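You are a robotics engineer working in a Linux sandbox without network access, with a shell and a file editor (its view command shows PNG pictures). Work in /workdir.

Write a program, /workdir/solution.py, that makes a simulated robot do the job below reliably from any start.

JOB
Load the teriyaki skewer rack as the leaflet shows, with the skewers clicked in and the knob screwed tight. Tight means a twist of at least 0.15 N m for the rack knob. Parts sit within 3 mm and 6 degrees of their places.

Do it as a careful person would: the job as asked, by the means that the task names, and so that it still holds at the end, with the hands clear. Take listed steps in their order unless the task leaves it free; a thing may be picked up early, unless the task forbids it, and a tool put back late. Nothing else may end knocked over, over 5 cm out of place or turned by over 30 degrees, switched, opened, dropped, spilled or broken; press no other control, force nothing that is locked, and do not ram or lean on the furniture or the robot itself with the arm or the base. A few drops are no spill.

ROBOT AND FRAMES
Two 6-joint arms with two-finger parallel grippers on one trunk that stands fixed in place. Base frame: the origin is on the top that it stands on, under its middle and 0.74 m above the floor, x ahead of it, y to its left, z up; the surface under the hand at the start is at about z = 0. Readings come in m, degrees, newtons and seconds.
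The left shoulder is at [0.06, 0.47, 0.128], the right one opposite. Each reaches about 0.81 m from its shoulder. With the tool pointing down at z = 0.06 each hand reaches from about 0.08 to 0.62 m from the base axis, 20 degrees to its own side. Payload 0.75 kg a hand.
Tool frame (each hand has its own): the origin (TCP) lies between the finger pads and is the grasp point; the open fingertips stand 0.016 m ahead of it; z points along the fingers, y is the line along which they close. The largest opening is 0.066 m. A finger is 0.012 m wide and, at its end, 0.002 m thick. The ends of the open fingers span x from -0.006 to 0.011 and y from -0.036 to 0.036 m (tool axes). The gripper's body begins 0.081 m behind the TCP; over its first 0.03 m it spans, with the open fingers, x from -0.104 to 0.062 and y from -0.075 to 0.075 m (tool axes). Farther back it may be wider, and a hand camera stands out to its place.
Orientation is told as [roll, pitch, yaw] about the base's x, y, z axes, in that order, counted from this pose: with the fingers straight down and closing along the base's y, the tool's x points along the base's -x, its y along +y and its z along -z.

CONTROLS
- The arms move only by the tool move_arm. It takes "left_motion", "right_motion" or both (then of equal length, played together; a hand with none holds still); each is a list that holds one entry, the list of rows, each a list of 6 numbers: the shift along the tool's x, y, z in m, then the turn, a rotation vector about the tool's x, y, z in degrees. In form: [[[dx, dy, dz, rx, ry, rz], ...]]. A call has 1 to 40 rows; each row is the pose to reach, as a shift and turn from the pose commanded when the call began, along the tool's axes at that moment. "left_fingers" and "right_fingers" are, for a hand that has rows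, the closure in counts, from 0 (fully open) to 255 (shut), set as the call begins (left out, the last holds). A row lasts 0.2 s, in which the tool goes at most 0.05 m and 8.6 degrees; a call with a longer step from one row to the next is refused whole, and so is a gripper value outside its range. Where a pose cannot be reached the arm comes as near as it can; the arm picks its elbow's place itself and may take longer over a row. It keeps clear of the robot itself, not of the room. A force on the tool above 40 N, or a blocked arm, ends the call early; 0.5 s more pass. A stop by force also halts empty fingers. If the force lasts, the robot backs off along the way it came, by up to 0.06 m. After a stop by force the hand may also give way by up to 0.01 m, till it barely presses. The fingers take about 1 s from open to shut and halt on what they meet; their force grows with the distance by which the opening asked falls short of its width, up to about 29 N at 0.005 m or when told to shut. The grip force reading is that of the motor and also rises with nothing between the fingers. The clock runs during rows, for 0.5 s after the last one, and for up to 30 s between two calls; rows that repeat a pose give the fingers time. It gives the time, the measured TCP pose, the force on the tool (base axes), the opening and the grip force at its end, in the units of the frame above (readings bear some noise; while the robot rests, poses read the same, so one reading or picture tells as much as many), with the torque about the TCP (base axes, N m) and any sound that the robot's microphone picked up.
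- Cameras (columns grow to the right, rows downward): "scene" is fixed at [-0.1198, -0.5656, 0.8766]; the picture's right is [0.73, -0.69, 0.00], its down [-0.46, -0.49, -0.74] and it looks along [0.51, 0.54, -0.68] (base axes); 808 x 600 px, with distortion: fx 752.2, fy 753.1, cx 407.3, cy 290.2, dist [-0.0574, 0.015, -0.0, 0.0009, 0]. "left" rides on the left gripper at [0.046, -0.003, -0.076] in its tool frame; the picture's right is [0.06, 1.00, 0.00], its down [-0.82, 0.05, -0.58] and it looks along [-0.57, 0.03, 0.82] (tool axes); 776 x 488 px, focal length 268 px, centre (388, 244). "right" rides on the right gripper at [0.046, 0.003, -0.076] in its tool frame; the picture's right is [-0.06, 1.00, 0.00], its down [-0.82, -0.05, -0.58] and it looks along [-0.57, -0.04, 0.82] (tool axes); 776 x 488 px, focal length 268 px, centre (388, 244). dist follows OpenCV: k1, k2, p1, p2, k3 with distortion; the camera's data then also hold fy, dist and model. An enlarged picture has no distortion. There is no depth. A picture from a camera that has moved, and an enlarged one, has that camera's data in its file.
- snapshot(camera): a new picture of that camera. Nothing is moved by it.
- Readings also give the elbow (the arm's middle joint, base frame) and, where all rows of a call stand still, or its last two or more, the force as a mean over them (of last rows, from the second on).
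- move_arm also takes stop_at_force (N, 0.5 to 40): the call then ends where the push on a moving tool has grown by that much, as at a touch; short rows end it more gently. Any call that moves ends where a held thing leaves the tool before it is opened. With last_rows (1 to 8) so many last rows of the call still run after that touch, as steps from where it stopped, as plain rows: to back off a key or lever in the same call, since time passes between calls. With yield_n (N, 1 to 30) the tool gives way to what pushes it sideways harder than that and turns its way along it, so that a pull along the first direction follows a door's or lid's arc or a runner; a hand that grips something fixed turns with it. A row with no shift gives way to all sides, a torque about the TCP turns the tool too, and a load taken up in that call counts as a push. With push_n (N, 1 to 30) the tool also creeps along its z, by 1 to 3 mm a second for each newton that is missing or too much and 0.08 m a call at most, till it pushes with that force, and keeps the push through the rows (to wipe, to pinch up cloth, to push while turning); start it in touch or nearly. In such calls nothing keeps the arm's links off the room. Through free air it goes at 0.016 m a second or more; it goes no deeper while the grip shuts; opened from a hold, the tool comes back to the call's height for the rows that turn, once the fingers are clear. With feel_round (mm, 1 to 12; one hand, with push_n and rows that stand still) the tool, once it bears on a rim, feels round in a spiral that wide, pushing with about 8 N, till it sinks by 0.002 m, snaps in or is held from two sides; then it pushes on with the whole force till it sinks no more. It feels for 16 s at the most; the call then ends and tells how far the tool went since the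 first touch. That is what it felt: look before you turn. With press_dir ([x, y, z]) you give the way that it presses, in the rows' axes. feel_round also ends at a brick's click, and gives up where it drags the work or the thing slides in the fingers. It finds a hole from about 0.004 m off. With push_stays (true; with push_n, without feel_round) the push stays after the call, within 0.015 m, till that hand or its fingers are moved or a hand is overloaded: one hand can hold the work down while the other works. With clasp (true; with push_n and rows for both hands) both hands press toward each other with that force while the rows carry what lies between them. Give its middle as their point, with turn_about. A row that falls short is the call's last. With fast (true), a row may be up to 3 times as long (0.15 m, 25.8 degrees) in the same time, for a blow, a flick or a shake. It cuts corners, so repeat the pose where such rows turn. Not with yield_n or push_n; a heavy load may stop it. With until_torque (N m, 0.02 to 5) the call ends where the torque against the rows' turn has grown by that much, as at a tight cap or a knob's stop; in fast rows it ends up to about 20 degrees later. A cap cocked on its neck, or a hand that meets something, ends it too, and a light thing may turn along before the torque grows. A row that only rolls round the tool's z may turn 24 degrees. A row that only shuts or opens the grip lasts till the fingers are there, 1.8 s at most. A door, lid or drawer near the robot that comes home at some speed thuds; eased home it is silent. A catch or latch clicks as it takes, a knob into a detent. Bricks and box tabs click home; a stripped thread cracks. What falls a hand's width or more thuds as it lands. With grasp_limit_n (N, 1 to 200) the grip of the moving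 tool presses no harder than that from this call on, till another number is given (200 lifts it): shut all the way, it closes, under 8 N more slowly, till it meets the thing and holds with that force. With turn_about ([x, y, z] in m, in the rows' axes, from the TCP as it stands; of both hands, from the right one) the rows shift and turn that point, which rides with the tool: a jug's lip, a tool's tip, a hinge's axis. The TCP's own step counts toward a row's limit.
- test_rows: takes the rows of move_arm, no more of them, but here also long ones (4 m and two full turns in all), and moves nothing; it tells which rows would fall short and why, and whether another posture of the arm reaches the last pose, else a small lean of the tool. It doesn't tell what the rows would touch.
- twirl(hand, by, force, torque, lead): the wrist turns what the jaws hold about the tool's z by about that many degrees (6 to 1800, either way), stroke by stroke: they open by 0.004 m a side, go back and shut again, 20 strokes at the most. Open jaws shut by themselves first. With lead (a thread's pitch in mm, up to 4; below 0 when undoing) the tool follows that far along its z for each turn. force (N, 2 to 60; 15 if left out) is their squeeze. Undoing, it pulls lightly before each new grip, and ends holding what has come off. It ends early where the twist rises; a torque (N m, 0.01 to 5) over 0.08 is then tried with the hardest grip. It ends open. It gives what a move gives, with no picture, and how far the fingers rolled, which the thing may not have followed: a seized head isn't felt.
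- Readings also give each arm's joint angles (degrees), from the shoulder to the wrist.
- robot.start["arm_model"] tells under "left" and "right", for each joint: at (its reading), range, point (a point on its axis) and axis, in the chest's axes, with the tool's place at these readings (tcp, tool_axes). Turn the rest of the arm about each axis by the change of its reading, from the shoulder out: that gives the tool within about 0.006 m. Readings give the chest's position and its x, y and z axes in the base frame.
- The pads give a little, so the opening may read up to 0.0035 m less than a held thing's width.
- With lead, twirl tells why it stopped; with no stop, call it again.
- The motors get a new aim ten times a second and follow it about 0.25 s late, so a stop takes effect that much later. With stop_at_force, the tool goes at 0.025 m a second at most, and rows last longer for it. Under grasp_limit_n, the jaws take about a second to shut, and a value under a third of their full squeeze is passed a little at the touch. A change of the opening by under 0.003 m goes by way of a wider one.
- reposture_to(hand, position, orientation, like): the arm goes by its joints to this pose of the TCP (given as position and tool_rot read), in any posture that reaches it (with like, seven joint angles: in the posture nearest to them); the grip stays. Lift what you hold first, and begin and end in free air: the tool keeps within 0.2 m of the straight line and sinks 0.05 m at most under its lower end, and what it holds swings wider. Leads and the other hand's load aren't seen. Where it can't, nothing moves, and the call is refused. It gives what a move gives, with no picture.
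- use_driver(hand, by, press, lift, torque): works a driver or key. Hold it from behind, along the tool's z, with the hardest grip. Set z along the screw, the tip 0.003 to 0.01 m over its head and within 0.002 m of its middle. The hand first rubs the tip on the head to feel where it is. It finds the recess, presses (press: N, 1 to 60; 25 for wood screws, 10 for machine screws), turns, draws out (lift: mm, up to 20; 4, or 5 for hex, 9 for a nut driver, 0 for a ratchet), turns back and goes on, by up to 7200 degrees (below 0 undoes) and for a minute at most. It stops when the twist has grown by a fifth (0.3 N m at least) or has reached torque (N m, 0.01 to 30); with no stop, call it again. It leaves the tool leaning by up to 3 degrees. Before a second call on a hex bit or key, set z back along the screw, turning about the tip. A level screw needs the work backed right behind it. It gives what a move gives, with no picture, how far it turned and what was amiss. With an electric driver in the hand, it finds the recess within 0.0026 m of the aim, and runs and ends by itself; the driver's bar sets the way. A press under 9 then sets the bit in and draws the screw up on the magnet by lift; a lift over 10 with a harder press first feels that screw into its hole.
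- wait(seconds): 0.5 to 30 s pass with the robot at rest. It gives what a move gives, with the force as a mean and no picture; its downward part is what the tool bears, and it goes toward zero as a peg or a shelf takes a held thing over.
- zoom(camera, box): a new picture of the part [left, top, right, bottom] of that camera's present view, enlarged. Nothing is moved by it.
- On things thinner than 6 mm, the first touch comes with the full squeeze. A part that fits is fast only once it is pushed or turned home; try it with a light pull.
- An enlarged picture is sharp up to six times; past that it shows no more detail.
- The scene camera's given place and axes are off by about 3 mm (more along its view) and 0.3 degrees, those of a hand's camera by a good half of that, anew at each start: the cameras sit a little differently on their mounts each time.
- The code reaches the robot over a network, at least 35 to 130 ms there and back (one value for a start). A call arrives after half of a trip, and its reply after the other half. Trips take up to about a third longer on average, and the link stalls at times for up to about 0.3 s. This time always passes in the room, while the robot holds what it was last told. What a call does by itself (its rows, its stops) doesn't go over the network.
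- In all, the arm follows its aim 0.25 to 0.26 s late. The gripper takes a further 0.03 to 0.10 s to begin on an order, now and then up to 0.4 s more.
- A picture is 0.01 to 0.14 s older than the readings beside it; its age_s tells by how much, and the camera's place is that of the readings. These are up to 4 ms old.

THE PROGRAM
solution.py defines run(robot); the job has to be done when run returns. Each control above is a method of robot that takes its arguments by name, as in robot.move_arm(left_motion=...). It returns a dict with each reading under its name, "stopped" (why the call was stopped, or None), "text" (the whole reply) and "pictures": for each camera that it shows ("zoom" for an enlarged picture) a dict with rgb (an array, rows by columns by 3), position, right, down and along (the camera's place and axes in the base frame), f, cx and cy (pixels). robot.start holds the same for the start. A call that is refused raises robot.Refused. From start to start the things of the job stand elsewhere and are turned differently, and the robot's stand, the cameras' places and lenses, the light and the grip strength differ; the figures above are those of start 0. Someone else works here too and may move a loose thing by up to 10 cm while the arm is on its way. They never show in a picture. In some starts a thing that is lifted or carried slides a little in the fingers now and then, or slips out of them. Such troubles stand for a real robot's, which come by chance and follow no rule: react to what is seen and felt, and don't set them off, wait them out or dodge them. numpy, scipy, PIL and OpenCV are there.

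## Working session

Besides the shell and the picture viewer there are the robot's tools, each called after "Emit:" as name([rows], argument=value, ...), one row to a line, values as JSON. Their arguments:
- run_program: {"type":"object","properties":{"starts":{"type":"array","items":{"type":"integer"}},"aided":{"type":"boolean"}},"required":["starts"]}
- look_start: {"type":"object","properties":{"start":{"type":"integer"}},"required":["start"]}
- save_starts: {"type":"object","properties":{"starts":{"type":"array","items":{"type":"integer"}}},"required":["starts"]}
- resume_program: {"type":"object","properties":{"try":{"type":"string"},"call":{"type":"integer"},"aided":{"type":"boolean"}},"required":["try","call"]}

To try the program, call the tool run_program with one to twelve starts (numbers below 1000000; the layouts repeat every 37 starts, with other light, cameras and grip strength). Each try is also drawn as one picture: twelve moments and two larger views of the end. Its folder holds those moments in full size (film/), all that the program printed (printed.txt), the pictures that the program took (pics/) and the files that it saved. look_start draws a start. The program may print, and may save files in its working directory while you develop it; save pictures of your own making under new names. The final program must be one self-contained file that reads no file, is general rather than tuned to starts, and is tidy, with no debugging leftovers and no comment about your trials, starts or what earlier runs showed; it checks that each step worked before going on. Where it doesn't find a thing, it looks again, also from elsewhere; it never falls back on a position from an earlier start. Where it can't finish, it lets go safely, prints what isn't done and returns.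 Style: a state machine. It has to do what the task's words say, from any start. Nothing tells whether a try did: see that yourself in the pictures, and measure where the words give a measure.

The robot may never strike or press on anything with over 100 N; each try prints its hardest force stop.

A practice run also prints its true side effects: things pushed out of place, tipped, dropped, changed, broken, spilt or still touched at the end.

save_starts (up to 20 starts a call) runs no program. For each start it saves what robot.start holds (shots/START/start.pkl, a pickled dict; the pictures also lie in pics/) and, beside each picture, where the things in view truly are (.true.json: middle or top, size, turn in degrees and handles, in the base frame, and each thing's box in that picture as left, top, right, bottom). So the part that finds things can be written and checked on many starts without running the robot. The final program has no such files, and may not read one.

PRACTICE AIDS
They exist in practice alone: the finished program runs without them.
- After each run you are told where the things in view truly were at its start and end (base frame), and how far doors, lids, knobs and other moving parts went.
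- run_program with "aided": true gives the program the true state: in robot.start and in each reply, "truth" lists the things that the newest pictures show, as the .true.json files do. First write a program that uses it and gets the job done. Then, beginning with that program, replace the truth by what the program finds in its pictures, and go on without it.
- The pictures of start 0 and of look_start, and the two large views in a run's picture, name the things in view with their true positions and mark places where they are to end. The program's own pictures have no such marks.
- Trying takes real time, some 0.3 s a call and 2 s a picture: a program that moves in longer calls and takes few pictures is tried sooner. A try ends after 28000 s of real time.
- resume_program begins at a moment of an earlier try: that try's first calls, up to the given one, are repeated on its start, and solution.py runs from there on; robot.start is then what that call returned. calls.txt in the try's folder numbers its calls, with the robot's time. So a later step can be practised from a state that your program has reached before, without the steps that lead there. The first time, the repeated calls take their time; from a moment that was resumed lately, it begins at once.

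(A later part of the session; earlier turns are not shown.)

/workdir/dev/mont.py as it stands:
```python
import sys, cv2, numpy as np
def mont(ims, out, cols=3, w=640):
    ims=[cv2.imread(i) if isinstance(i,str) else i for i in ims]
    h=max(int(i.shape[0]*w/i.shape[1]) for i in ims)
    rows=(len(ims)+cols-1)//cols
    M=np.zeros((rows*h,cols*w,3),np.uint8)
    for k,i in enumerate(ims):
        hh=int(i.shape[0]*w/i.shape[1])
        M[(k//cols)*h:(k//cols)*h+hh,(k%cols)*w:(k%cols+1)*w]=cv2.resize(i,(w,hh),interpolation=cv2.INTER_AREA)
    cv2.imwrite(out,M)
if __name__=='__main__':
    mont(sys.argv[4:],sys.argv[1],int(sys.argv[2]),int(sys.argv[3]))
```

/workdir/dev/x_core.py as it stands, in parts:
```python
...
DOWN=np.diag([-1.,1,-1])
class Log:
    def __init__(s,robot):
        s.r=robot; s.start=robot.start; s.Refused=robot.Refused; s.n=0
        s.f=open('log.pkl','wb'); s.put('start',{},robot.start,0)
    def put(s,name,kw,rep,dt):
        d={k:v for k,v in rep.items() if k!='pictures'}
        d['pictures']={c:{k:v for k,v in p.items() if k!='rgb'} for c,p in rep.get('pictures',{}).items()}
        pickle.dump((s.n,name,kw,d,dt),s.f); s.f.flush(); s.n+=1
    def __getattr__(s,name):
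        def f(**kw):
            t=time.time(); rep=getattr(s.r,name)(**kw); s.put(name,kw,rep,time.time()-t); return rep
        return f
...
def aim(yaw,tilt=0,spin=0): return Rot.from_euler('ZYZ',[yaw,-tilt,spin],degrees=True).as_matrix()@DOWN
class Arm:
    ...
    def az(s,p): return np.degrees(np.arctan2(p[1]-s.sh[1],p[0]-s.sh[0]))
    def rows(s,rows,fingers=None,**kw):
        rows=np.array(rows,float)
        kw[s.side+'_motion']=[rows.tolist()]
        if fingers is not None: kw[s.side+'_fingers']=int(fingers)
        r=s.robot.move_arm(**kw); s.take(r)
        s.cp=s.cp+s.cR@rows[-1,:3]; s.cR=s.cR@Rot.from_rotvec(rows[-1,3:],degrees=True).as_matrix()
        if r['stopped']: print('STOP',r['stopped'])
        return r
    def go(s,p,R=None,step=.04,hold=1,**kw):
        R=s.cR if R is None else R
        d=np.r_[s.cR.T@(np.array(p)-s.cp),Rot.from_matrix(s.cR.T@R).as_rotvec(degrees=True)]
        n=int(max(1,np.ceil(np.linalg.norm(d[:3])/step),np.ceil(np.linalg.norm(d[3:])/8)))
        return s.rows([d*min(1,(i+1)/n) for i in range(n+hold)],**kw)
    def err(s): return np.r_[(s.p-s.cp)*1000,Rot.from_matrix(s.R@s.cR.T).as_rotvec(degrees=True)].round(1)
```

```bash
cd /workdir; ls runs; d=$(ls -d runs/*_start0 | tail -1); ls $d $d/pics | head -30; cat $d/printed.txt
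```

```text
002_start0
003_start0
003_start1
003_start2
003_start4
runs/003_start0:
calls.txt
film
film.png
log.pkl
pics
printed.txt
solution.py

runs/003_start0/pics:
000_left.json
000_left.png
000_right.json
000_right.png
000_scene.json
000_scene.png
003_left.json
003_left.png
005_left.json
005_left.png
008_left.json
008_left.png
010_left.json
010_left.png
012_left.json
012_left.png
015_left.json
015_left.png
017_left.json
017_left.png
clock: 1.2
left_position: [0.3612, 0.3959, 0.2978]
left_tool_rot: [0.3, 1.3, -0.1]
left_wrist_force: [-5.1, 0.2, -4.3]
left_ft_torque: [0.0, -0.08, 0.05]
left_finger_gap: 0.0661
left_grasp_force: 0.0
left_joint angles: [13.9, -7.1, 0.0, 84.7, 0.0, 103.8, 13.7]
left_elbow: [0.0783, 0.4663, 0.4321]
right_position: [0.3945, -0.4703, 0.2024]
right_tool_rot: [0.0, 1.2, -0.3]
right_wrist_force: [-2.1, 0.0, -0.8]
right_ft_torque: [-0.02, -0.05, 0.03]
right_finger_gap: 0.0658
right_grasp_force: 0.1
right_joint angles: [0.0, -3.7, 0.0, 99.3, 0.0, 85.6, 0.3]
right_elbow: [0.0994, -0.4696, 0.4316]
left joints allow a turn about the tool's z of: [180.0, -160.0]
chest position: [0.0002, 0.0001, 0.128]
chest axes: [[1.0, 0.0, 0.0], [0.0, 1.0, 0.0], [0.0, 0.0, 1.0]] [] ['stopped', 'text', 'clock', 'left_position', 'left_tool_rot', 'left_wrist_force', 'left_ft_torque', 'left_finger_gap', 'left_grasp_force', 'left_joint angles', 'left_elbow', 'right_position', 'right_tool_rot', 'right_wrist_force', 'right_ft_torque', 'right_finger_gap', 'right_grasp_force', 'right_joint angles', 'right_elbow', "left joints allow a turn about the tool's z of", 'chest position', 'chest axes', 'truth', 'pictures']
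(0.25, 0.4, 0.28) 0 0 [1.3 3.8 3.9 0.2 0.6 0.5] [ 19.2 -28.1   0.  106.    0.  102.8  -0.6] [ 3.7 -1.   3.4]
(0.25, 0.3, 0.28) 0 0 [-2.   4.7 -0.1  0.8  1.2  0.5] [ 41.2 -18.9   0.   99.6   0.2 100.7  -0.1] [-2.1  1.7 -3.2]
(0.28, 0.2, 0.28) 0 0 [-0.8  2.9 -0.1  0.9  0.9  0.1] [ 50.5  -1.    0.   81.3   0.1 101.   -0.1] [-3.6  4.  -4.3]
(0.28, 0.2, 0.28) 0 30 [ 0.2  1.6 -0.1  0.9  0.9 -0.2] [ 50.5  -0.6   0.   80.9   0.1 101.1  29.5] [-0.8  3.4 -2.3]
(0.28, 0.2, 0.28) 0 -30 [ 1.4  0.9 -0.3  0.8  0.6  0.6] [ 50.6  -0.6   0.   80.9   0.  100.8 -29.7] [ 1.  -0.7  0.7]
(0.33, 0.17, 0.25) 0 0 [-3.4  0.6 -1.8  1.3  1.1 -1.1] [48.4  9.6  0.  73.9 -0.1 98.2 -0.8] [-4.5  5.  -3.4]
(0.33, 0.17, 0.25) -20 0 [-1.9 -1.  -2.   0.8  1.1 -0.6] [ 48.2  25.2   0.   53.2   0.2 122.9  -0.4] [-6.5  6.4 -4.1]
(0.28, 0.22, 0.25) 20 0 [ 0.8  0.  -0.7  1.   1.   0. ] [ 48.4 -16.9   0.  105.7   0.2  72.6  -0.4] [ 3.7 -3.9  3.1]
(0.28, 0.1, 0.25) 0 0 [ 1.4  4.1 -1.1  1.3  0.8  0.5] [ 58.8  15.3   0.   65.7   0.  100.6   0. ] [-4.5  6.1 -4.6]
(0.25, 0.05, 0.2) 0 0 [ 2.   2.3 -0.3  0.9  0.5  0.3] [65.3 21.1  0.  66.4  0.1 93.5 -0.1] [-0.6  2.8 -0.4]
(0.25, 0.05, 0.12) 20 0 [ 0.7  2.6 -7.5  1.6  1.   0.4] [65.4 11.3  0.  99.8  0.2 50.8 -0.1] [ 2.3 -6.4  0.2]
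(0.22, 0.25, 0.2) 0 0 [-0.6 -1.1  1.3  0.5  0.5  0.1] [ 54.2 -15.5   0.  111.7   0.1  84.7   0.1] [ 1.3 -4.2  1.7]
(0.24, 0.39, 0.15) 0 0 [ 0.3 -0.3  3.8  0.2  0.8 -0.4] [ 24.  -28.8   0.  131.5   0.1  78.1  -0.4] [ 3.4 -2.5  1.4]
(0.24, 0.39, 0.1) -15 0 [-1.1  0.6  4.1  0.2  0.8 -0.3] [ 23.9 -14.4   0.  131.6   0.   78.6  -0.4] [-1.4 -0.1  0.3]
(0.24, 0.39, 0.25) -15 0 [-0.6 -0.1 -2.1  0.6  1.8 -0.2] [ 23.9 -19.7   0.  108.1   0.1 108.5  -0.3] [-0.7  1.3 -3.9]
(0.33, 0.35, 0.3) -20 0 [ 0.7 -0.4 -0.6  0.6  1.3 -0.1] [ 24.    3.1   0.   75.2   0.  123.2  -0.2] [-6.   1.9 -3.7]
taken ['stopped', 'text', 'taken', 'truth', 'pictures']
0 1 [1.  3.2 4.5] [0.9 1.2 0.5] [47.4 10.   0.  72.   0.3 99.5  0. ] [-2.5  2.1 -2.5]
0 1 [0.9 3.1 4.5] [0.9 1.2 0.5] [47.4 10.   0.  72.   0.3 99.6  0. ] [ 0.3  0.2 -0.9]
0 1 [1.  3.1 4.4] [0.9 1.2 0.5] [47.4 10.   0.  72.   0.3 99.6  0. ] [ 2.4 -2.6  0.8]
0 1 [1.2 3.  4.5] [0.9 1.2 0.5] [47.5 10.   0.  72.   0.3 99.6  0. ] [ 4.8 -5.2  2.7]
0 1 [2.5 2.6 5.4] [1.1 1.4 0.5] [47.5  9.8  0.  72.4  0.3 99.5  0. ] [ 5.3 -4.8  4.3]
0 1 [2.9 2.3 5.2] [1.1 1.3 0.4] [47.5  9.8  0.  72.4  0.2 99.6  0. ] [ 4.4 -4.4  1.9]
0 1 [4.  1.8 4.7] [1.1 1.3 0.4] [47.6  9.6  0.  72.6  0.2 99.6  0. ] [ 5.1 -6.1  2.8]
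0 1 [5.3 1.4 5.1] [1.2 1.4 0.3] [47.7  9.3  0.  73.   0.2 99.6  0. ] [ 5.5 -5.7  3.8]
0 -1 [5.4 1.3 5.2] [1.2 1.4 0.3] [47.7  9.3  0.  73.   0.2 99.6  0. ] [ 4.2 -3.3  0.8]
0 -1 [5.4 1.2 5.1] [1.2 1.4 0.2] [47.7  9.3  0.  73.   0.2 99.6  0. ] [ 0.  -0.5 -1.3]
0 -1 [5.4 1.2 5. ] [1.2 1.4 0.2] [47.7  9.3  0.  73.   0.2 99.6 -0.1] [-1.9  2.6 -1.7]
0 -1 [5.3 1.1 4.9] [1.2 1.4 0.2] [47.7  9.3  0.  72.9  0.2 99.6 -0.1] [-2.3  2.9 -2.6]
0 -1 [5.3 1.1 3.3] [1.1 1.3 0.2] [47.7  9.3  0.  72.7  0.2 99.8 -0.1] [-3.7  5.4 -4.2]
0 -1 [4.7 1.1 2.3] [1.1 1.2 0.2] [47.7  9.4  0.  72.4  0.2 99.9 -0.1] [-4.7  5.1 -4.6]
0 -1 [3.8 1.1 2.3] [1.1 1.2 0.2] [47.7  9.6  0.  72.1  0.2 99.9 -0.1] [-3.2  5.4 -3.1]
0 -1 [2.7 0.9 2.5] [1.1 1.2 0.2] [ 47.7   9.8   0.   71.8   0.2 100.   -0.1] [-4.6  4.6 -4.4]
0 -1 [1.8 1.2 2.6] [1.1 1.2 0.2] [ 47.7  10.    0.   71.6   0.2 100.   -0.1] [-4.7  5.3 -4. ]
0 -1 [0.5 1.1 2.6] [1.  1.2 0.2] [ 47.7  10.2   0.   71.3   0.2 100.1  -0.1] [-4.2  5.8 -3.8]
0 -1 [-0.5  1.   2.8] [1.  1.2 0.2] [ 47.8  10.4   0.   71.    0.2 100.1  -0.1] [-3.8  4.8 -4.1]
0 -1 [-1.4  1.2  2.9] [1.  1.2 0.2] [ 47.8  10.6   0.   70.7   0.2 100.2  -0.1] [-4.7  5.2 -4.2]
0 -1 [-3.3  1.2  3. ] [1.  1.2 0.2] [ 47.8  11.    0.   70.2   0.2 100.3  -0.1] [-4.8  5.7 -3.7]
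0 -1 [-4.   1.1  3.3] [1.1 1.2 0.2] [ 47.8  11.2   0.   70.    0.2 100.4  -0.1] [-5.1  5.7 -4.6]
0 1 [-4.1  1.1  3.1] [1.  1.2 0.2] [ 47.8  11.2   0.   70.    0.2 100.4  -0.1] [-0.2  1.9 -0.9]
0 1 [-4.3  1.   3.1] [1.  1.2 0.2] [ 47.8  11.2   0.   70.    0.2 100.3  -0.1] [ 0.8 -1.1  0.5]
0 1 [-4.5  1.1  3.2] [0.9 1.1 0.2] [ 47.8  11.2   0.   70.    0.2 100.3  -0.1] [ 1.8 -2.2  1.9]
0 1 [-4.4  1.   3.7] [1.  1.2 0.2] [ 47.8  11.2   0.   70.1   0.2 100.2  -0.1] [ 4.  -4.2  2.8]
0 1 [-4.1  0.9  4.7] [1.1 1.2 0.2] [ 47.8  11.2   0.   70.3   0.2 100.2  -0.1] [ 4.6 -4.7  2.7]
0 1 [-3.9  0.8  5.2] [1.1 1.3 0.2] [ 47.8  11.2   0.   70.4   0.2 100.2  -0.1] [ 5.2 -5.   3. ]
1 1 [-3.7  0.8  5.2] [1.1 1.3 0.1] [ 47.8  11.2   0.   70.4   0.2 100.2  -0.1] [ 5.4 -5.3  3.3]
1 1 [-3.5  0.9  5.1] [1.2 1.4 0.1] [ 47.8  11.2   0.   70.5   0.2 100.2  -0.1] [ 4.4 -6.7  3.2]
1 1 [-3.3  1.   5.2] [1.2 1.4 0.1] [ 47.8  11.1   0.   70.5   0.2 100.2  -0.1] [ 4.2 -5.7  3.6]
1 1 [-2.8  1.1  5.2] [1.2 1.4 0. ] [ 47.8  11.1   0.   70.6   0.2 100.2  -0.3] [ 3.3 -6.1  2.2]
1 1 [-3.1  2.4  5.8] [1.2 1.4 0. ] [ 47.6  11.1   0.   70.8   0.2 100.   -0.5] [ 4.7 -5.4  2.9]
1 1 [-3.   2.4  5.8] [1.2 1.4 0. ] [ 47.6  11.    0.   70.8   0.2 100.   -0.5] [ 3.7 -4.9  4. ]
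1 1 [-2.9  4.4  6. ] [ 1.2  1.4 -0.1] [ 47.3  11.    0.   70.8   0.2 100.   -0.8] [ 2.5 -5.1  1.5]
1 1 [-2.9  5.3  6. ] [ 1.2  1.4 -0.1] [ 47.2  11.    0.   70.8   0.2 100.   -0.9] [ 3.  -4.5  2. ]
1 -1 [-2.7  5.7  6. ] [ 1.2  1.4 -0.1] [ 47.1  11.    0.   70.9   0.2 100.   -0.9] [ 3.7 -3.5  1.2]
1 -1 [-2.7  5.7  6. ] [1.2 1.4 0. ] [ 47.1  11.    0.   70.9   0.2 100.   -0.9] [ 3.  -3.8  2.4]
1 -1 [-2.6  5.7  5.9] [1.2 1.4 0. ] [ 47.1  11.    0.   70.9   0.2 100.   -0.9] [ 2.9 -3.8  2.6]
1 -1 [-2.5  5.6  6.3] [1.2 1.4 0. ] [ 47.1  11.    0.   70.9   0.2 100.   -0.9] [ 5.5 -5.1  3.9]
1 -1 [-2.4  5.5  6.3] [ 1.2  1.4 -0.1] [ 47.1  10.9   0.   70.9   0.2 100.   -0.9] [ 3.1 -2.8  2.1]
1 -1 [-2.2  4.6  6. ] [ 1.2  1.4 -0.1] [ 47.3  10.9   0.   71.    0.2 100.   -0.8] [ 3.7 -2.3  1.7]
1 -1 [-2.3  2.5  6. ] [ 1.2  1.4 -0.1] [ 47.6  10.9   0.   71.    0.2 100.   -0.5] [ 2.6 -2.7  2.1]
1 -1 [-1.9  2.4  5.9] [ 1.3  1.4 -0.1] [ 47.6  10.9   0.   71.    0.2 100.1  -0.5] [ 1.9 -2.6 -0.3]
1 -1 [-1.8  1.4  6. ] [ 1.3  1.4 -0.1] [ 47.7  10.9   0.   71.    0.2 100.   -0.3] [ 4.4 -3.5  2.1]
1 -1 [-1.8  0.4  5.9] [1.3 1.4 0. ] [ 47.9  10.9   0.   71.    0.2 100.   -0.2] [ 3.1 -4.   2.2]
1 -1 [-1.7 -0.8  5.8] [1.3 1.4 0. ] [ 48.   10.9   0.   71.    0.2 100.    0. ] [ 4.  -3.4  2. ]
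1 -1 [-1.7 -1.1  5.8] [1.3 1.4 0. ] [ 48.1  10.9   0.   71.    0.2 100.    0. ] [ 3.8 -2.6  2.3]
1 -1 [-1.6 -2.3  5.7] [1.3 1.4 0. ] [ 48.2  10.8   0.   71.    0.2 100.    0.2] [ 3.  -2.7  1.2]
1 -1 [-1.6 -4.   5.7] [ 1.3  1.4 -0.1] [ 48.5  10.8   0.   71.    0.2 100.    0.4] [ 3.4 -3.6  2.3]
1 1 [-1.6 -4.2  5.6] [ 1.3  1.4 -0.1] [ 48.5  10.8   0.   71.1   0.2 100.    0.4] [ 1.6 -1.6 -0.5]
1 1 [-1.6 -4.1  5.6] [ 1.3  1.4 -0.1] [ 48.5  10.8   0.   71.1   0.2 100.    0.4] [ 1.1 -1.8 -0.1]
1 1 [-1.6 -4.1  5.5] [ 1.2  1.4 -0.1] [ 48.5  10.8   0.   71.1   0.2 100.    0.4] [ 1.6 -2.3  0.2]
1 1 [-1.6 -4.1  5.4] [ 1.2  1.4 -0.1] [ 48.5  10.8   0.   71.1   0.2 100.    0.4] [ 1.2 -2.3  0.7]
1 1 [-1.5 -3.5  5.4] [1.2 1.4 0. ] [ 48.4  10.8   0.   71.1   0.2 100.    0.4] [ 1.5 -3.2  0.8]
1 1 [-1.6 -2.8  5.4] [ 1.2  1.4 -0.1] [ 48.3  10.8   0.   71.1   0.2 100.    0.3] [ 0.1 -0.9 -0.5]
2 1 [-1.6 -2.4  5.3] [1.2 1.4 0. ] [ 48.3  10.8   0.   71.1   0.2 100.    0.2] [ 1.  -1.1  0.4]
2 1 [-2.3 -2.4  5.5] [1.1 1.2 0. ] [48.3 10.8  0.  71.1  0.2 99.8  0.2] [ 3.9 -4.8  2.9]
2 1 [-2.6 -1.9  5.8] [1.  1.2 0. ] [48.2 10.7  0.  71.2  0.2 99.6  0.2] [ 3.3 -4.2  4.3]
2 1 [-2.3 -1.9  8.6] [1.1 1.2 0. ] [48.2 10.7  0.  71.7  0.2 99.3  0.2] [ 4.6 -5.5  2.5]
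2 1 [-2.4 -2.   9.1] [1.1 1.3 0. ] [48.2 10.7  0.  71.9  0.2 99.1  0.2] [ 3.3 -5.8  3.6]
2 1 [-2.4 -1.9 10. ] [1.1 1.2 0. ] [48.2 10.7  0.  72.   0.2 98.9  0.1] [ 3.9 -5.   2.8]
2 1 [-2.3 -1.8 11.1] [1.1 1.2 0. ] [48.2 10.7  0.  72.2  0.2 98.7  0.1] [ 4.4 -5.3  3.5]
2 1 [-2.9 -1.8 11.9] [1.1 1.2 0. ] [48.2 10.7  0.  72.4  0.2 98.5  0.1] [ 3.9 -4.9  2.3]
2 -1 [-2.9 -1.8 12.1] [1.1 1.2 0. ] [48.2 10.7  0.  72.5  0.2 98.5  0.1] [ 3.6 -4.8  2.9]
2 -1 [-2.4 -1.7 12.1] [1.1 1.3 0. ] [48.2 10.7  0.  72.5  0.2 98.6  0.1] [ 1.8 -2.6  1.1]
2 -1 [-1.3 -1.6 11.9] [1.3 1.4 0. ] [48.2 10.6  0.  72.5  0.2 98.8  0.1] [ 2.3 -2.  -0.8]
2 -1 [-0.4 -1.6 11.8] [1.4 1.6 0. ] [48.1 10.6  0.  72.5  0.2 99.   0.1] [-1.3  1.1 -1.7]
2 -1 [ 0.2 -1.7 11.4] [1.6 1.7 0. ] [48.1 10.6  0.  72.4  0.2 99.3  0.1] [-0.6  0.4 -3.2]
2 -1 [ 0.6 -1.3 10.2] [1.6 1.8 0. ] [48.1 10.6  0.  72.2  0.2 99.6  0.1] [-2.   1.5 -3.4]
2 -1 [ 0.6 -1.2  9.7] [1.6 1.8 0. ] [48.1 10.6  0.  72.2  0.2 99.6  0.1] [-1.7  1.6 -4.5]
2 -1 [ 0.6 -1.4  7.7] [1.6 1.7 0. ] [48.1 10.6  0.  71.8  0.2 99.9  0.1] [-2.5  1.1 -4. ]
2 -1 [ 0.5 -1.3  6.4] [1.5 1.6 0. ] [ 48.1  10.6   0.   71.5   0.2 100.2   0.1] [-2.5  1.4 -3.9]
2 -1 [ 0.6 -1.2  4.8] [1.4 1.6 0. ] [ 48.1  10.6   0.   71.2   0.2 100.4   0.1] [-3.4  3.3 -3.1]
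2 -1 [ 0.5 -1.3  3.8] [1.4 1.6 0. ] [ 48.1  10.6   0.   71.    0.2 100.5   0.1] [-3.3  1.9 -3.5]
2 -1 [ 0.6 -1.3  2.6] [1.4 1.5 0. ] [ 48.1  10.6   0.   70.8   0.2 100.8   0.1] [-2.6  3.  -3.8]
2 -1 [ 0.8 -1.4  0.5] [1.4 1.5 0. ] [ 48.1  10.6   0.   70.4   0.2 101.1   0.1] [-2.6  4.4 -3.3]
2 -1 [ 0.9 -1.1 -0. ] [1.4 1.5 0. ] [ 48.1  10.6   0.   70.3   0.2 101.2   0.1] [-3.   3.2 -3.8]
2 1 [ 0.8 -1.  -0.2] [1.4 1.5 0. ] [ 48.1  10.6   0.   70.2   0.2 101.2   0.1] [-0.7  1.4 -2.3]
2 1 [ 0.4 -1.1 -0.3] [1.3 1.4 0. ] [ 48.1  10.6   0.   70.2   0.2 101.1   0.1] [-0.1  0.  -1.6]
2 1 [-0.2 -1.  -0.5] [1.1 1.3 0. ] [ 48.1  10.6   0.   70.2   0.2 100.9   0.1] [ 1.3 -0.2  0.8]
2 1 [-1.7 -1.  -0.3] [0.8 1.  0. ] [ 48.1  10.6   0.   70.2   0.2 100.5   0.1] [ 2.2 -3.3  2.6]
2 1 [-1.5 -1.1  1.6] [0.9 1.1 0. ] [ 48.1  10.6   0.   70.6   0.2 100.3   0.1] [ 3.2 -5.1  2.7]
2 1 [-1.5 -1.1  3.1] [1.  1.2 0. ] [ 48.1  10.5   0.   70.9   0.2 100.1   0.1] [ 3.8 -4.6  3.1]
```

```bash
cd /workdir; ls runs/003_start0/pics/*.png | xargs -n1 basename | tr '\n' ' '; head -12 runs/003_start0/calls.txt; python3 dev/mont.py pics/m1.png 4 480 $(ls runs/003_start0/pics/*left.png | tail -16); python3 - <<'E'
import pickle
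f=open('/workdir/runs/003_start2/log.pkl','rb')
seen=set()
while True:
    try: n,name,kw,d,dt=pickle.load(f)
    except EOFError: break
    for k in d:
        if k not in seen and n>0: print(n,name,k,str(d[k])[:300], round(dt,2))
        seen.add(k)
    if n in (17,19): print([l for l in d['text'].split('\n') if not l.startswith(('left_','right_','chest'))])
E
```

```text
000_left.png 000_right.png 000_scene.png 003_left.png 005_left.png 008_left.png 010_left.png 012_left.png 015_left.png 017_left.png 020_left.png 022_left.png 024_left.png 027_left.png 029_left.png 031_left.png 034_left.png 036_left.png 038_left.png 1 1.2 s move_arm
2 2.9 s move_arm
3 3.0 s snapshot
4 4.7 s move_arm
5 4.9 s snapshot
6 6.5 s move_arm
7 6.7 s snapshot
8 8.6 s move_arm
9 8.7 s snapshot
10 11.4 s move_arm
11 11.6 s snapshot
12 13.7 s move_arm
1 move_arm left joints allow a turn about the tool's z of [210.0, -140.0] 0.58
2 move_arm left_mean force [2.5, -1.38, 2.55] 0.62
2 move_arm right_mean force [0.2, -0.15, -0.02] 0.62
3 snapshot taken  0.7
['taken']
18 move_arm left hand out of reach, approached as far as the arm can row 3 (row 3: the arm would meet the other arm; short by 0.024 m and 4.0 degrees) 0.68
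['taken']
```

View /workdir/pics/m1.png

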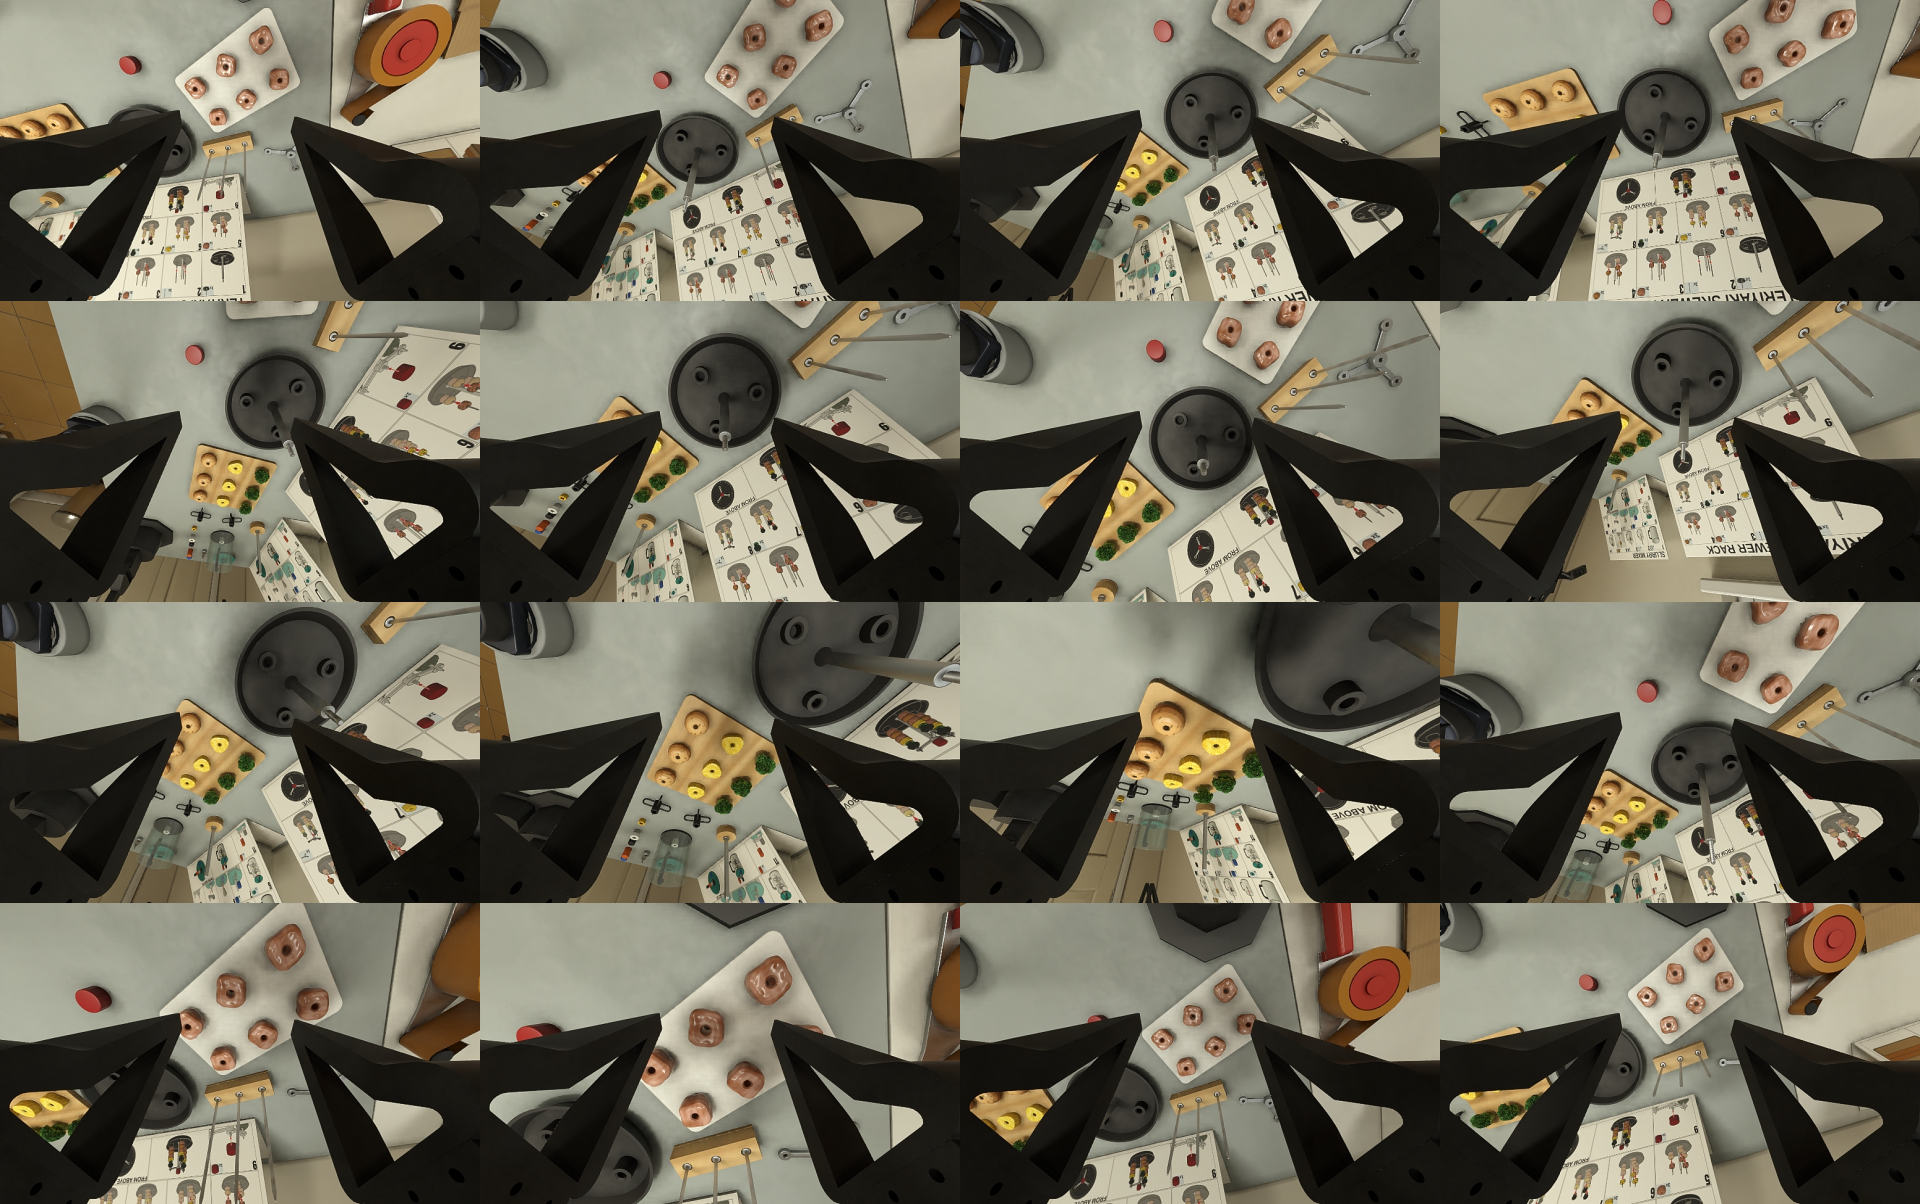

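```bash
cd /workdir; cat > dev/tools.py <<'E'
import pickle, glob, json, os, cv2, numpy as np
from scipy.spatial.transform import Rotation as Rot
from mont import mont
np.set_printoptions(precision=2,suppress=True,linewidth=170)
DOWN=np.diag([-1.,1,-1])
def rpy(a): return Rot.from_euler('xyz',a,degrees=True).as_matrix()@DOWN
def load(run):
    run=run if os.path.isdir(run) else '/workdir/runs/'+run
    f=open(run+'/log.pkl','rb'); L=[]
    while True:
        try: L.append(pickle.load(f))
        except Exception: break
    files=sorted(glob.glob(run+'/pics/*.png'),key=lambda s:int(os.path.basename(s).split('_')[0]))
    files=[x for x in files if not os.path.basename(x).startswith('000_')]
    V=[];last=None;k=0
    for n,name,kw,d,dt in L:
        if 'left_position' in d: last=d
        if name in('snapshot','zoom'):
            p=dict(list(d['pictures'].values())[0]); p['file']=files[k] if k<len(files) else None; k+=1
            p['cam']=kw['camera'];p['state']=last;p['n']=n;p['kw']=kw;p['truth']=d.get('truth')
            R=np.array([p['right'],p['down'],p['along']]).T; u,_,vt=np.linalg.svd(R); p['R']=u@vt
            V.append(p)
    return L,V
def Rz(a): c,s=np.cos(a),np.sin(a); return np.array([[c,-s,0],[s,c,0],[0,0,1]])
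def Ry(a): c,s=np.cos(a),np.sin(a); return np.array([[c,0,s],[0,1,0],[-s,0,c]])
def Rx(a): c,s=np.cos(a),np.sin(a); return np.array([[1,0,0],[0,c,-s],[0,s,c]])
def q6(d,side):
    q=np.radians(np.array(d[side+'_joint angles'])[[0,1,3,4,5,6]])
    return q*([-1,1,1,-1,1,-1] if side=='left' else 1)
def fk(q,side):
    p=np.array([.06,.47 if side=='left' else -.47,.128]); P=[p];A=[np.array([0,0,1.])]
    R=Rz(q[0]); P.append(p);A.append(R[:,1])
    R=R@Ry(q[1]); p=p+R@[.06,0,.3]; P.append(p);A.append(R[:,1])
    R=R@Ry(q[2]-np.pi/2); p=p+R@[.3,0,0]; P.append(p);A.append(R[:,0])
    R=R@Rx(q[3]); P.append(p);A.append(R[:,1])
    R=R@Ry(q[4]); P.append(p);A.append(R[:,0])
    R=R@Rx(q[5]); p=p+R@[.1997,0,0]
    return p,R@Ry(np.pi/2),np.array(P),np.array(A)
E
cat > dev/ba.py <<'E'
import sys; from tools import *
from scipy.optimize import least_squares
from scipy.sparse import lil_matrix
def tracks(V):
    ims=[cv2.imread(v['file'],0) for v in V]
    mx=np.max(ims,0); mask=cv2.erode((cv2.GaussianBlur(mx,(0,0),3)>60).astype(np.uint8),np.ones((15,15)))
    sift=cv2.SIFT_create(contrastThreshold=.015,enable_precise_upscale=True)
    K=[sift.detectAndCompute(i,mask) for i in ims]
    U=[np.array([k.pt for k in kk[0]]) for kk in K]
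    N=[(u+.5-[v['cx'],v['cy']])/v['f'] for u,v in zip(U,V)]
    par={}
    def find(a):
        while par.setdefault(a,a)!=a: a=par[a]
        return a
    bf=cv2.BFMatcher()
    for i in range(len(V)):
        for j in range(i):
            m=[a for a,b in bf.knnMatch(K[i][1],K[j][1],k=2) if a.distance<.75*b.distance]
            if len(m)<25: continue
            a=np.array([x.queryIdx for x in m]);b=np.array([x.trainIdx for x in m])
            E,inl=cv2.findEssentialMat(N[i][a],N[j][b],np.eye(3),cv2.USAC_ACCURATE,.999,1/268)
            if inl is None or inl.sum()<20: continue
            for x,y in zip(a[inl[:,0]>0],b[inl[:,0]>0]): par[find((i,x))]=find((j,y))
    T={}
    for a in list(par): T.setdefault(find(a),[]).append(a)
    return [[(i,N[i][k]) for i,k in t] for t in T.values() if len(set(i for i,_ in t))==len(t)>=3]
def skew(v):
    S=np.zeros(v.shape[:-1]+(3,3)); S[...,0,1]=-v[...,2];S[...,0,2]=v[...,1];S[...,1,2]=-v[...,0]; return S-np.swapaxes(S,-1,-2)
def ba(V,T,sp=.005,sr=.06):
    C0=np.array([v['position'] for v in V]);R0=np.array([v['R'] for v in V]);C=C0.copy();R=R0.copy()
    X=[];ci=[];pi=[];u=[]
    for t in T:
        A=np.zeros((3,3));b=np.zeros(3)
        for i,n in t:
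            d=R[i]@np.r_[n,1];d/=np.linalg.norm(d);M=np.eye(3)-np.outer(d,d);A+=M;b+=M@C[i]
        if np.linalg.eigvalsh(A)[0]<.01: continue
        x=np.linalg.solve(A,b)
        if min((x-C[i])@R[i][:,2] for i,_ in t)<.06: continue
        for i,n in t: ci.append(i);pi.append(len(X));u.append(n)
        X.append(x)
    X=np.array(X);ci=np.array(ci);pi=np.array(pi);u=np.array(u);n=len(V);m=len(X)
    for it in range(40):
        D=X[pi]-C[ci];q=np.einsum('kij,ki->kj',R[ci],D);r=(q[:,:2]/q[:,2:]-u)*268
        Jq=np.zeros((len(q),2,3));Jq[:,0,0]=Jq[:,1,1]=1/q[:,2];Jq[:,:,2]=-q[:,:2]/q[:,2:]**2
        Jx=268*Jq@R[ci].transpose(0,2,1);Jc=np.concatenate([-Jx,Jx@skew(D)],2)
        s=max(.5,10*.7**it);w=1/(1+(r**2).sum(1)/s**2)/.3**2
        Hx=np.zeros((m,3,3))+np.eye(3)*100;np.add.at(Hx,pi,w[:,None,None]*Jx.transpose(0,2,1)@Jx)
        gx=np.zeros((m,3));np.add.at(gx,pi,w[:,None]*np.einsum('kij,ki->kj',Jx,r))
        Hc=np.zeros((n,6,6));np.add.at(Hc,ci,w[:,None,None]*Jc.transpose(0,2,1)@Jc)
        gc=np.zeros((n,6));np.add.at(gc,ci,w[:,None]*np.einsum('kij,ki->kj',Jc,r))
        pw=np.r_[[1/sp**2]*3,[1/sr**2]*3];Hc+=np.diag(pw)
        gc+=pw*np.c_[C-C0,Rot.from_matrix(R@R0.transpose(0,2,1)).as_rotvec()]
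        W=np.zeros((m,n,6,3));W[pi,ci]=w[:,None,None]*Jc.transpose(0,2,1)@Jx;W=W.reshape(m,n*6,3)
        Hi=np.linalg.inv(Hx);Y=W@Hi
        from scipy.linalg import block_diag
        S=block_diag(*Hc)-Y.transpose(1,0,2).reshape(n*6,-1)@W.transpose(1,0,2).reshape(n*6,-1).T
        dc=-np.linalg.solve(S,gc.ravel()-np.einsum('mij,mj->i',Y,gx))
        X=X-np.einsum('mij,mj->mi',Hi,gx+np.einsum('mij,i->mj',W,dc))
        dc=dc.reshape(n,6);C=C+dc[:,:3];R=Rot.from_rotvec(dc[:,3:]).as_matrix()@R
    e=np.linalg.norm(r,axis=1)
    print('pts',m,'med',np.median(e),'n',np.bincount(ci[e<1],minlength=n))
    return C,R,X,np.bincount(ci[e<1],minlength=n)
if __name__=='__main__':
  for run in sys.argv[2:]:
    side=sys.argv[1]
    L,V=load(run);V=[v for v in V if v['cam']==side]
    C,R,X,cnt=ba(V,tracks(V))
    pickle.dump((V,C,R,X,cnt),open(f'/workdir/dev/ba_{run}_{side}.pkl','wb'))
E
cd dev; time python3 ba.py left 003_start0 003_start1 003_start2 003_start4; python3 - <<'E'
from tools import *
for run in ['003_start0','003_start1']:
  V,C,R,X,cnt=pickle.load(open(f'ba_{run}_left.pkl','rb'))
  for v,c,r in zip(V,C,R):
    d=v['state'];q=q6(d,'left');p,Rt,_,_=fk(q,'left');Rr=rpy(d['left_tool_rot']);pr=np.array(d['left_position'])
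    off=v['R'].T@(pr-v['position'])
    print((p-pr)*1e3,'|',Rz(-q[0])@(c+r@off-pr)*1e3,Rz(-q[0])@Rot.from_matrix(r@v['R'].T).as_rotvec(degrees=True),np.degrees(q).round())
  print(Rr.T@(v['position']-pr)*1e3,(Rr.T@v['R']).round(4).tolist())
E
```

```text
pts 298 med 0.17420969700794126 n [ 68 137 116  89  60 108  50 107  82  55  30  88  46  13  43  37]
pts 383 med 0.17744497551777733 n [ 82 144 137 129  79 138  50 140  99  67  39 112  74  23  68  66]
pts 561 med 0.16268432737968092 n [129 241 204 196 127 200  75 179 167 158 122 224  63  37  78  54]
pts 394 med 0.16127261560762557 n [105 143 122 106 111 125  41 118 108 109  96 145  62  23  76  49]
[-0.05 -0.4   0.2 ] | [1.33 0.61 0.97] [-0.52 -0.16  0.12] [-19. -28. 106.  -0. 103.   1.]
[ 0.23 -0.39  0.2 ] | [ 0.04 -0.23  0.15] [-0.34  0.02  0.19] [-41. -19. 100.  -0. 101.   0.]
[ 0.58 -0.05 -0.  ] | [-0.15 -0.95  0.04] [-0.29  0.15  0.19] [-50.  -1.  81.  -0. 101.   0.]
[ 0.69 -0.1  -0.38] | [-1.83 -1.03 -0.86] [-0.23 -0.01  0.14] [-50.  -1.  81.  -0. 101. -30.]
[-0.05 -0.38 -0.2 ] | [ 0.02 -2.16 -0.26] [-0.17  0.1   0.22] [-51.  -1.  81.  -0. 101.  30.]
[ 0.12 -0.49 -0.06] | [-0.02 -0.84  0.26] [-0.26  0.07  0.27] [-48.  10.  74.   0.  98.   1.]
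[ 0.31 -0.08  0.17] | [ 0.21 -0.46  0.71] [-0.09  0.22  0.18] [-48.  25.  53.  -0. 123.   0.]
[ 0.34 -0.08  0.2 ] | [ 0.68 -0.14 -0.08] [-0.57  0.14  0.23] [-48. -17. 106.  -0.  73.   0.]
[ 0.19  0.   -0.06] | [-0.45 -1.23 -0.75] [-0.32  0.23  0.15] [-59.  15.  66.  -0. 101.  -0.]
[-0.01 -0.55  0.  ] | [-0.52 -0.06 -1.47] [-0.4   0.38  0.19] [-65.  21.  66.  -0.  94.   0.]
[ 0.11 -0.66  0.11] | [-1.2   1.28  0.19] [-0.5   0.62  0.61] [-65.  11. 100.  -0.  51.   0.]
[-0.13 -0.32 -0.25] | [-0.63  0.79 -0.53] [-0.3   0.23  0.44] [-54. -16. 112.  -0.  85.  -0.]
[ 0.37 -0.51  0.36] | [1.59 0.49 0.43] [-0.12 -0.28  0.68] [-24. -29. 132.  -0.  78.   0.]
[0.26 0.01 0.11] | [ 0.67  0.56 -0.98] [ 0.34 -0.81  1.23] [-24. -14. 132.  -0.  79.   0.]
[ 0.75 -0.09  0.07] | [0.87 0.31 0.82] [-0.23 -0.09  0.3 ] [-24. -20. 108.  -0. 108.   0.]
[ 0.36 -0.28 -0.05] | [-0.02  0.45  0.07] [-0.28 -0.42  0.06] [-24.   3.  75.  -0. 123.   0.]
[ 47.29  -4.04 -75.77] [[0.0597, -0.8158, -0.5752], [0.9982, 0.0484, 0.0348], [-0.0006, -0.5762, 0.8173]]
[ 0.4  -0.15  0.14] | [-1.21  4.38 -2.42] [2.06 0.69 0.26] [-21. -28. 106.   0. 102.  -0.]
[ 0.07  0.09 -0.11] | [ 0.06  4.02 -0.45] [1.69 0.29 0.14] [-42. -19. 100.  -0. 101.  -0.]
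[ 0.58 -0.33 -0.17] | [0.58 3.87 0.75] [1.53 0.16 0.16] [-51.  -1.  82.   0. 101.  -0.]
[ 0.49 -0.17  0.2 ] | [1.3  2.28 0.84] [1.58 0.22 0.23] [-51.  -1.  81.   0. 101. -30.]
[ 0.25 -0.12  0.22] | [1.46 6.05 0.8 ] [1.32 0.18 0.15] [-51.  -1.  81.   0. 101.  30.]
[ 0.28 -0.13  0.01] | [ 0.15  2.37 -1.07] [ 1.64  0.09 -0.03] [-48.  10.  74.   0.  98.   0.]
[ 0.42 -0.35 -0.13] | [-2.42 -1.42 -3.53] [ 2.19 -0.54  0.26] [-48.  25.  53.   0. 123.   0.]
[ 0.25 -0.24 -0.28] | [-0.22  2.62 -0.04] [ 1.52  0.23 -0.28] [-48. -17. 106.  -0.  73.   0.]
[ 0.07 -0.44 -0.4 ] | [1.02 3.76 2.54] [ 1.3  -0.05  0.1 ] [-59.  15.  66.   0. 100.  -0.]
[ 0.06 -0.16 -0.56] | [1.73 2.26 3.93] [ 1.34 -0.29 -0.22] [-65.  21.  66.  -0.  94.   0.]
[ 0.02 -0.38 -0.18] | [ 1.28 -3.09  4.  ] [ 1.24 -0.22 -1.49] [-65.  11. 100.  -0.  51.   0.]
[ 0.25 -0.61  0.25] | [0.34 1.86 1.97] [ 1.52  0.03 -0.66] [-54. -15. 111.  -0.  85.   0.]
[0.38 0.03 0.26] | [-3.59  1.39 -1.23] [ 2.12  0.61 -1.13] [-24. -29. 132.   0.  78.   0.]
[ 0.3  -0.38  0.42] | [-3.89  0.38 -0.85] [ 2.06  0.7  -1.91] [-24. -15. 132.   0.  78.  -0.]
[ 0.23 -0.33 -0.17] | [-1.36  3.   -1.92] [ 2.16  0.59 -0.31] [-24. -20. 108.   0. 109.  -0.]
[0.39 0.2  0.13] | [-0.51  2.73 -3.52] [1.91 0.71 0.26] [-24.   3.  75.   0. 123.  -0.]
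[ 48.2   -2.14 -75.41] [[0.0595, -0.8168, -0.5738], [0.9982, 0.0484, 0.0346], [-0.0005, -0.5748, 0.8183]]
real	0m15.728s
user	0m19.777s
sys	0m0.655s
```

```bash
cd /workdir/dev; cat > fit1.py <<'E'
from tools import *
from scipy.optimize import least_squares
import sys
side=sys.argv[1]
for run in sys.argv[2:]:
  V,C,R,X,cnt=pickle.load(open(f'ba_{run}_{side}.pkl','rb'))
  D=[]
  for v,c,r in zip(V,C,R):
    d=v['state'];q=q6(d,side);p,Rt,P,A=fk(q,side);Rr=rpy(d[side+'_tool_rot']);pr=np.array(d[side+'_position'])
    D.append((v['position'],v['R'],P,A,Rr,pr,q))
  mo=np.array([d[4].T@(d[0]-d[5])*1e3 for d in D]);print(run,'mount',mo.mean(0),mo.std(0))
  def res(x,show=False):
    o=[]
    G=Rot.from_rotvec(x[:3]).as_matrix()
    for (c0,r0,P,A,Rr,pr,q),c,r,n in zip(D,C,R,cnt):
        dq=x[7:13].copy()
        g=np.einsum('ij,ij->i',A,np.cross((P[4]+pr)/2-P,[0,0,-1.]))
        dq[[1,2,4]]+=g[[1,2,4]]*x[19:22]
        w=dq@A+Rr@x[13:16]; t=dq@np.cross(A,c0-P)+Rr@x[16:19]
        e=np.r_[(G@(c-C.mean(0))*(1+x[6])+C.mean(0)+x[3:6]-c0-t)*1e3,Rot.from_matrix(G@r@r0.T@Rot.from_rotvec(-w).as_matrix()).as_rotvec()*300]
        o.append(e*min(1,n/100))
        if show: print(e,n)
    return np.r_[np.concatenate(o),x[7:13]/.05,x[13:16]/.005,x[16:19]/.004,x[19:22]/.1]
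  r=least_squares(res,np.zeros(22));x=r.x
  print(' dq',np.degrees(x[7:13]),'camrot',np.degrees(x[13:16]),'cam',x[16:19]*1e3,'flex',np.degrees(x[19:22]),'G',np.degrees(x[:3]),x[3:7]*1e3,'rms',r.fun.std())
res(x,True)
E
python3 fit1.py left 003_start0 003_start1 003_start4 003_start2
```

```text
003_start0 mount [ 46.78  -4.2  -75.88] [0.5  0.2  0.18]
 dq [-0.01  0.02  0.15 -0.98  0.13 -0.68] camrot [ 0.1   0.03 -0.02] cam [-1.09  2.4   1.35] flex [-0.12 -0.08  0.4 ] G [-0.39  0.67  0.34] [ 0.01 -0.53 -1.68 -0.28] rms 0.26215770652691367
003_start1 mount [ 48.11  -2.84 -75.87] [0.16 0.62 0.33]
 dq [-0.08 -0.54  0.61  3.26 -0.28 -0.14] camrot [-0.09 -0.05 -0.  ] cam [ 2.1  -0.2   0.58] flex [ 0.24 -1.67  5.49] G [ 0.54 -1.86  0.41] [1.6  6.11 0.54 2.2 ] rms 0.5295317466459978
003_start4 mount [ 47.15  -4.11 -75.87] [0.53 0.28 0.26]
 dq [-0.13  0.46 -0.51 -2.44 -0.01 -2.94] camrot [ 0.04 -0.05 -0.03] cam [-1.45  0.72 -0.58] flex [-0.34  0.23 -0.4 ] G [-0.71  1.12 -0.  ] [-1.48 -7.26  0.97 -3.32] rms 0.24877197921907998
003_start2 mount [ 47.85  -2.98 -75.86] [0.19 0.55 0.31]
 dq [-0.09  0.29 -0.07  0.04 -0.19 -4.6 ] camrot [-0.01 -0.02 -0.04] cam [-1.4  -2.    0.38] flex [-0.31 -0.33 -0.6 ] G [0.12 0.08 0.88] [-1.57 -6.23 -0.57 -3.2 ] rms 0.2897189698753176
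[ 0.1  -0.21  0.55  0.05  0.32  0.13] 129
[-0.49  0.28 -1.05 -0.27 -0.73 -0.05] 241
[ 0.12  0.09 -0.17 -0.06 -0.21 -0.12] 204
[-0.01  0.37  0.19 -0.07 -0.15  0.05] 196
[-0.19 -0.1  -0.14  0.01 -0.14 -0.08] 127
[ 0.15 -0.09  0.33 -0.15  0.22 -0.01] 200
[-0.04 -0.01 -0.27  0.3  -0.19 -0.06] 75
[ 0.25 -0.05 -0.03  0.07  0.04 -0.09] 179
[-0.08  0.17 -0.13 -0.09  0.19 -0.03] 167
[ 0.13 -0.12  0.1  -0.03  0.13 -0.03] 158
[ 0.12 -0.11  0.17  0.22  0.12  0.08] 122
[-0.43 -0.1  -0.57 -0.21 -0.37  0.2 ] 224
[-0.13  0.28  0.48 -0.49  0.6  -0.08] 63
[-0.07  0.17 -0.12 -0.29  0.05  0.14] 37
[ 0.04 -0.36  0.97  0.2   0.36  0.21] 78
[ 1.35 -0.15  0.45  0.22  0.65 -0.54] 54
```

```bash
cd /workdir; python3 - <<'E'
s=open('dev/x_core.py').read()
t=open('dev/tools.py').read()
s=s.replace("class Log:","_out=open('out.txt','w')\nimport builtins\ndef print(*a): builtins.print(*a,file=_out,flush=True)\n"+t[t.index('def Rz'):]+"class Log:")
open('dev/x_core.py','w').write(s)
E
cat > dev/e2.py <<'E'
def run(robot):
    robot=Log(robot)
    L=Arm(robot,'left'); R=Arm(robot,'right')
    L.cR=aim(0);R.cR=aim(0)
    R.go(R.cp+[0,0,.28-R.cp[2]]); R.go((.3,-.35,.28))
    L.go(L.cp+[0,0,.3-L.cp[2]])
    p=np.array((.29,.19,.26)); a=L.az(p)
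    seq=[(0,0,0)]+[(0,0,r) for r in (2,5,10,20,10,5,2,0,-2,-5,-10,-20,-10,-5,-2,0)]+[(t,0,0) for t in (-5,-10,-20,-10,-5,0,10,20,30)]+[(30,s,0) for s in (5,15,35,15,5,0,-5,-15,-5,0)]+[(30,0,r) for r in (5,15,5,0,-5,-15,-5,0)]
    for t,sp,r in seq:
        L.go(p,Rz(np.radians(a))@Rx(np.radians(r))@aim(0,t,sp),hold=2)
        robot.snapshot(camera='left')
    rng=np.random.default_rng(0)
    p=np.array((.35,.17,.25)); R0=aim(L.az(p),30,0); L.go(p,R0)
    db=np.radians([.45,.45,.7,.3,.3,.3])*[1,1,-1,1,1,1]
    for name,amps,rep in [('none',[],1),('a',np.linspace(2,.6,8),1),('b',np.linspace(1.5,.6,6),2),('c',np.linspace(3,.8,12),1),('d',np.linspace(1.4,.5,10),2)]:
        E=[]
        for i in range(10):
            L.go(p+rng.normal(0,.002,3),R0)
            q=q6(L.rep,'left');pp,Rt,P,A=fk(q,'left')
            d=np.r_[Rt.T@(db@np.cross(A,pp-P)),np.degrees(Rt.T@(db@A))]
            if len(amps): L.rows([d*x*(-1)**k for k,x in enumerate(amps) for _ in range(rep)]+[d*0])
            E.append(np.r_[Rz(-q[0])@(L.p-L.cp)*1e3,Rz(-q[0])@L.err()[3:]])
        print(name,np.mean(E,0).round(2),np.std(E,0).round(2))
E
cat dev/x_core.py dev/e2.py > solution.py
```

```text
(no output)
```

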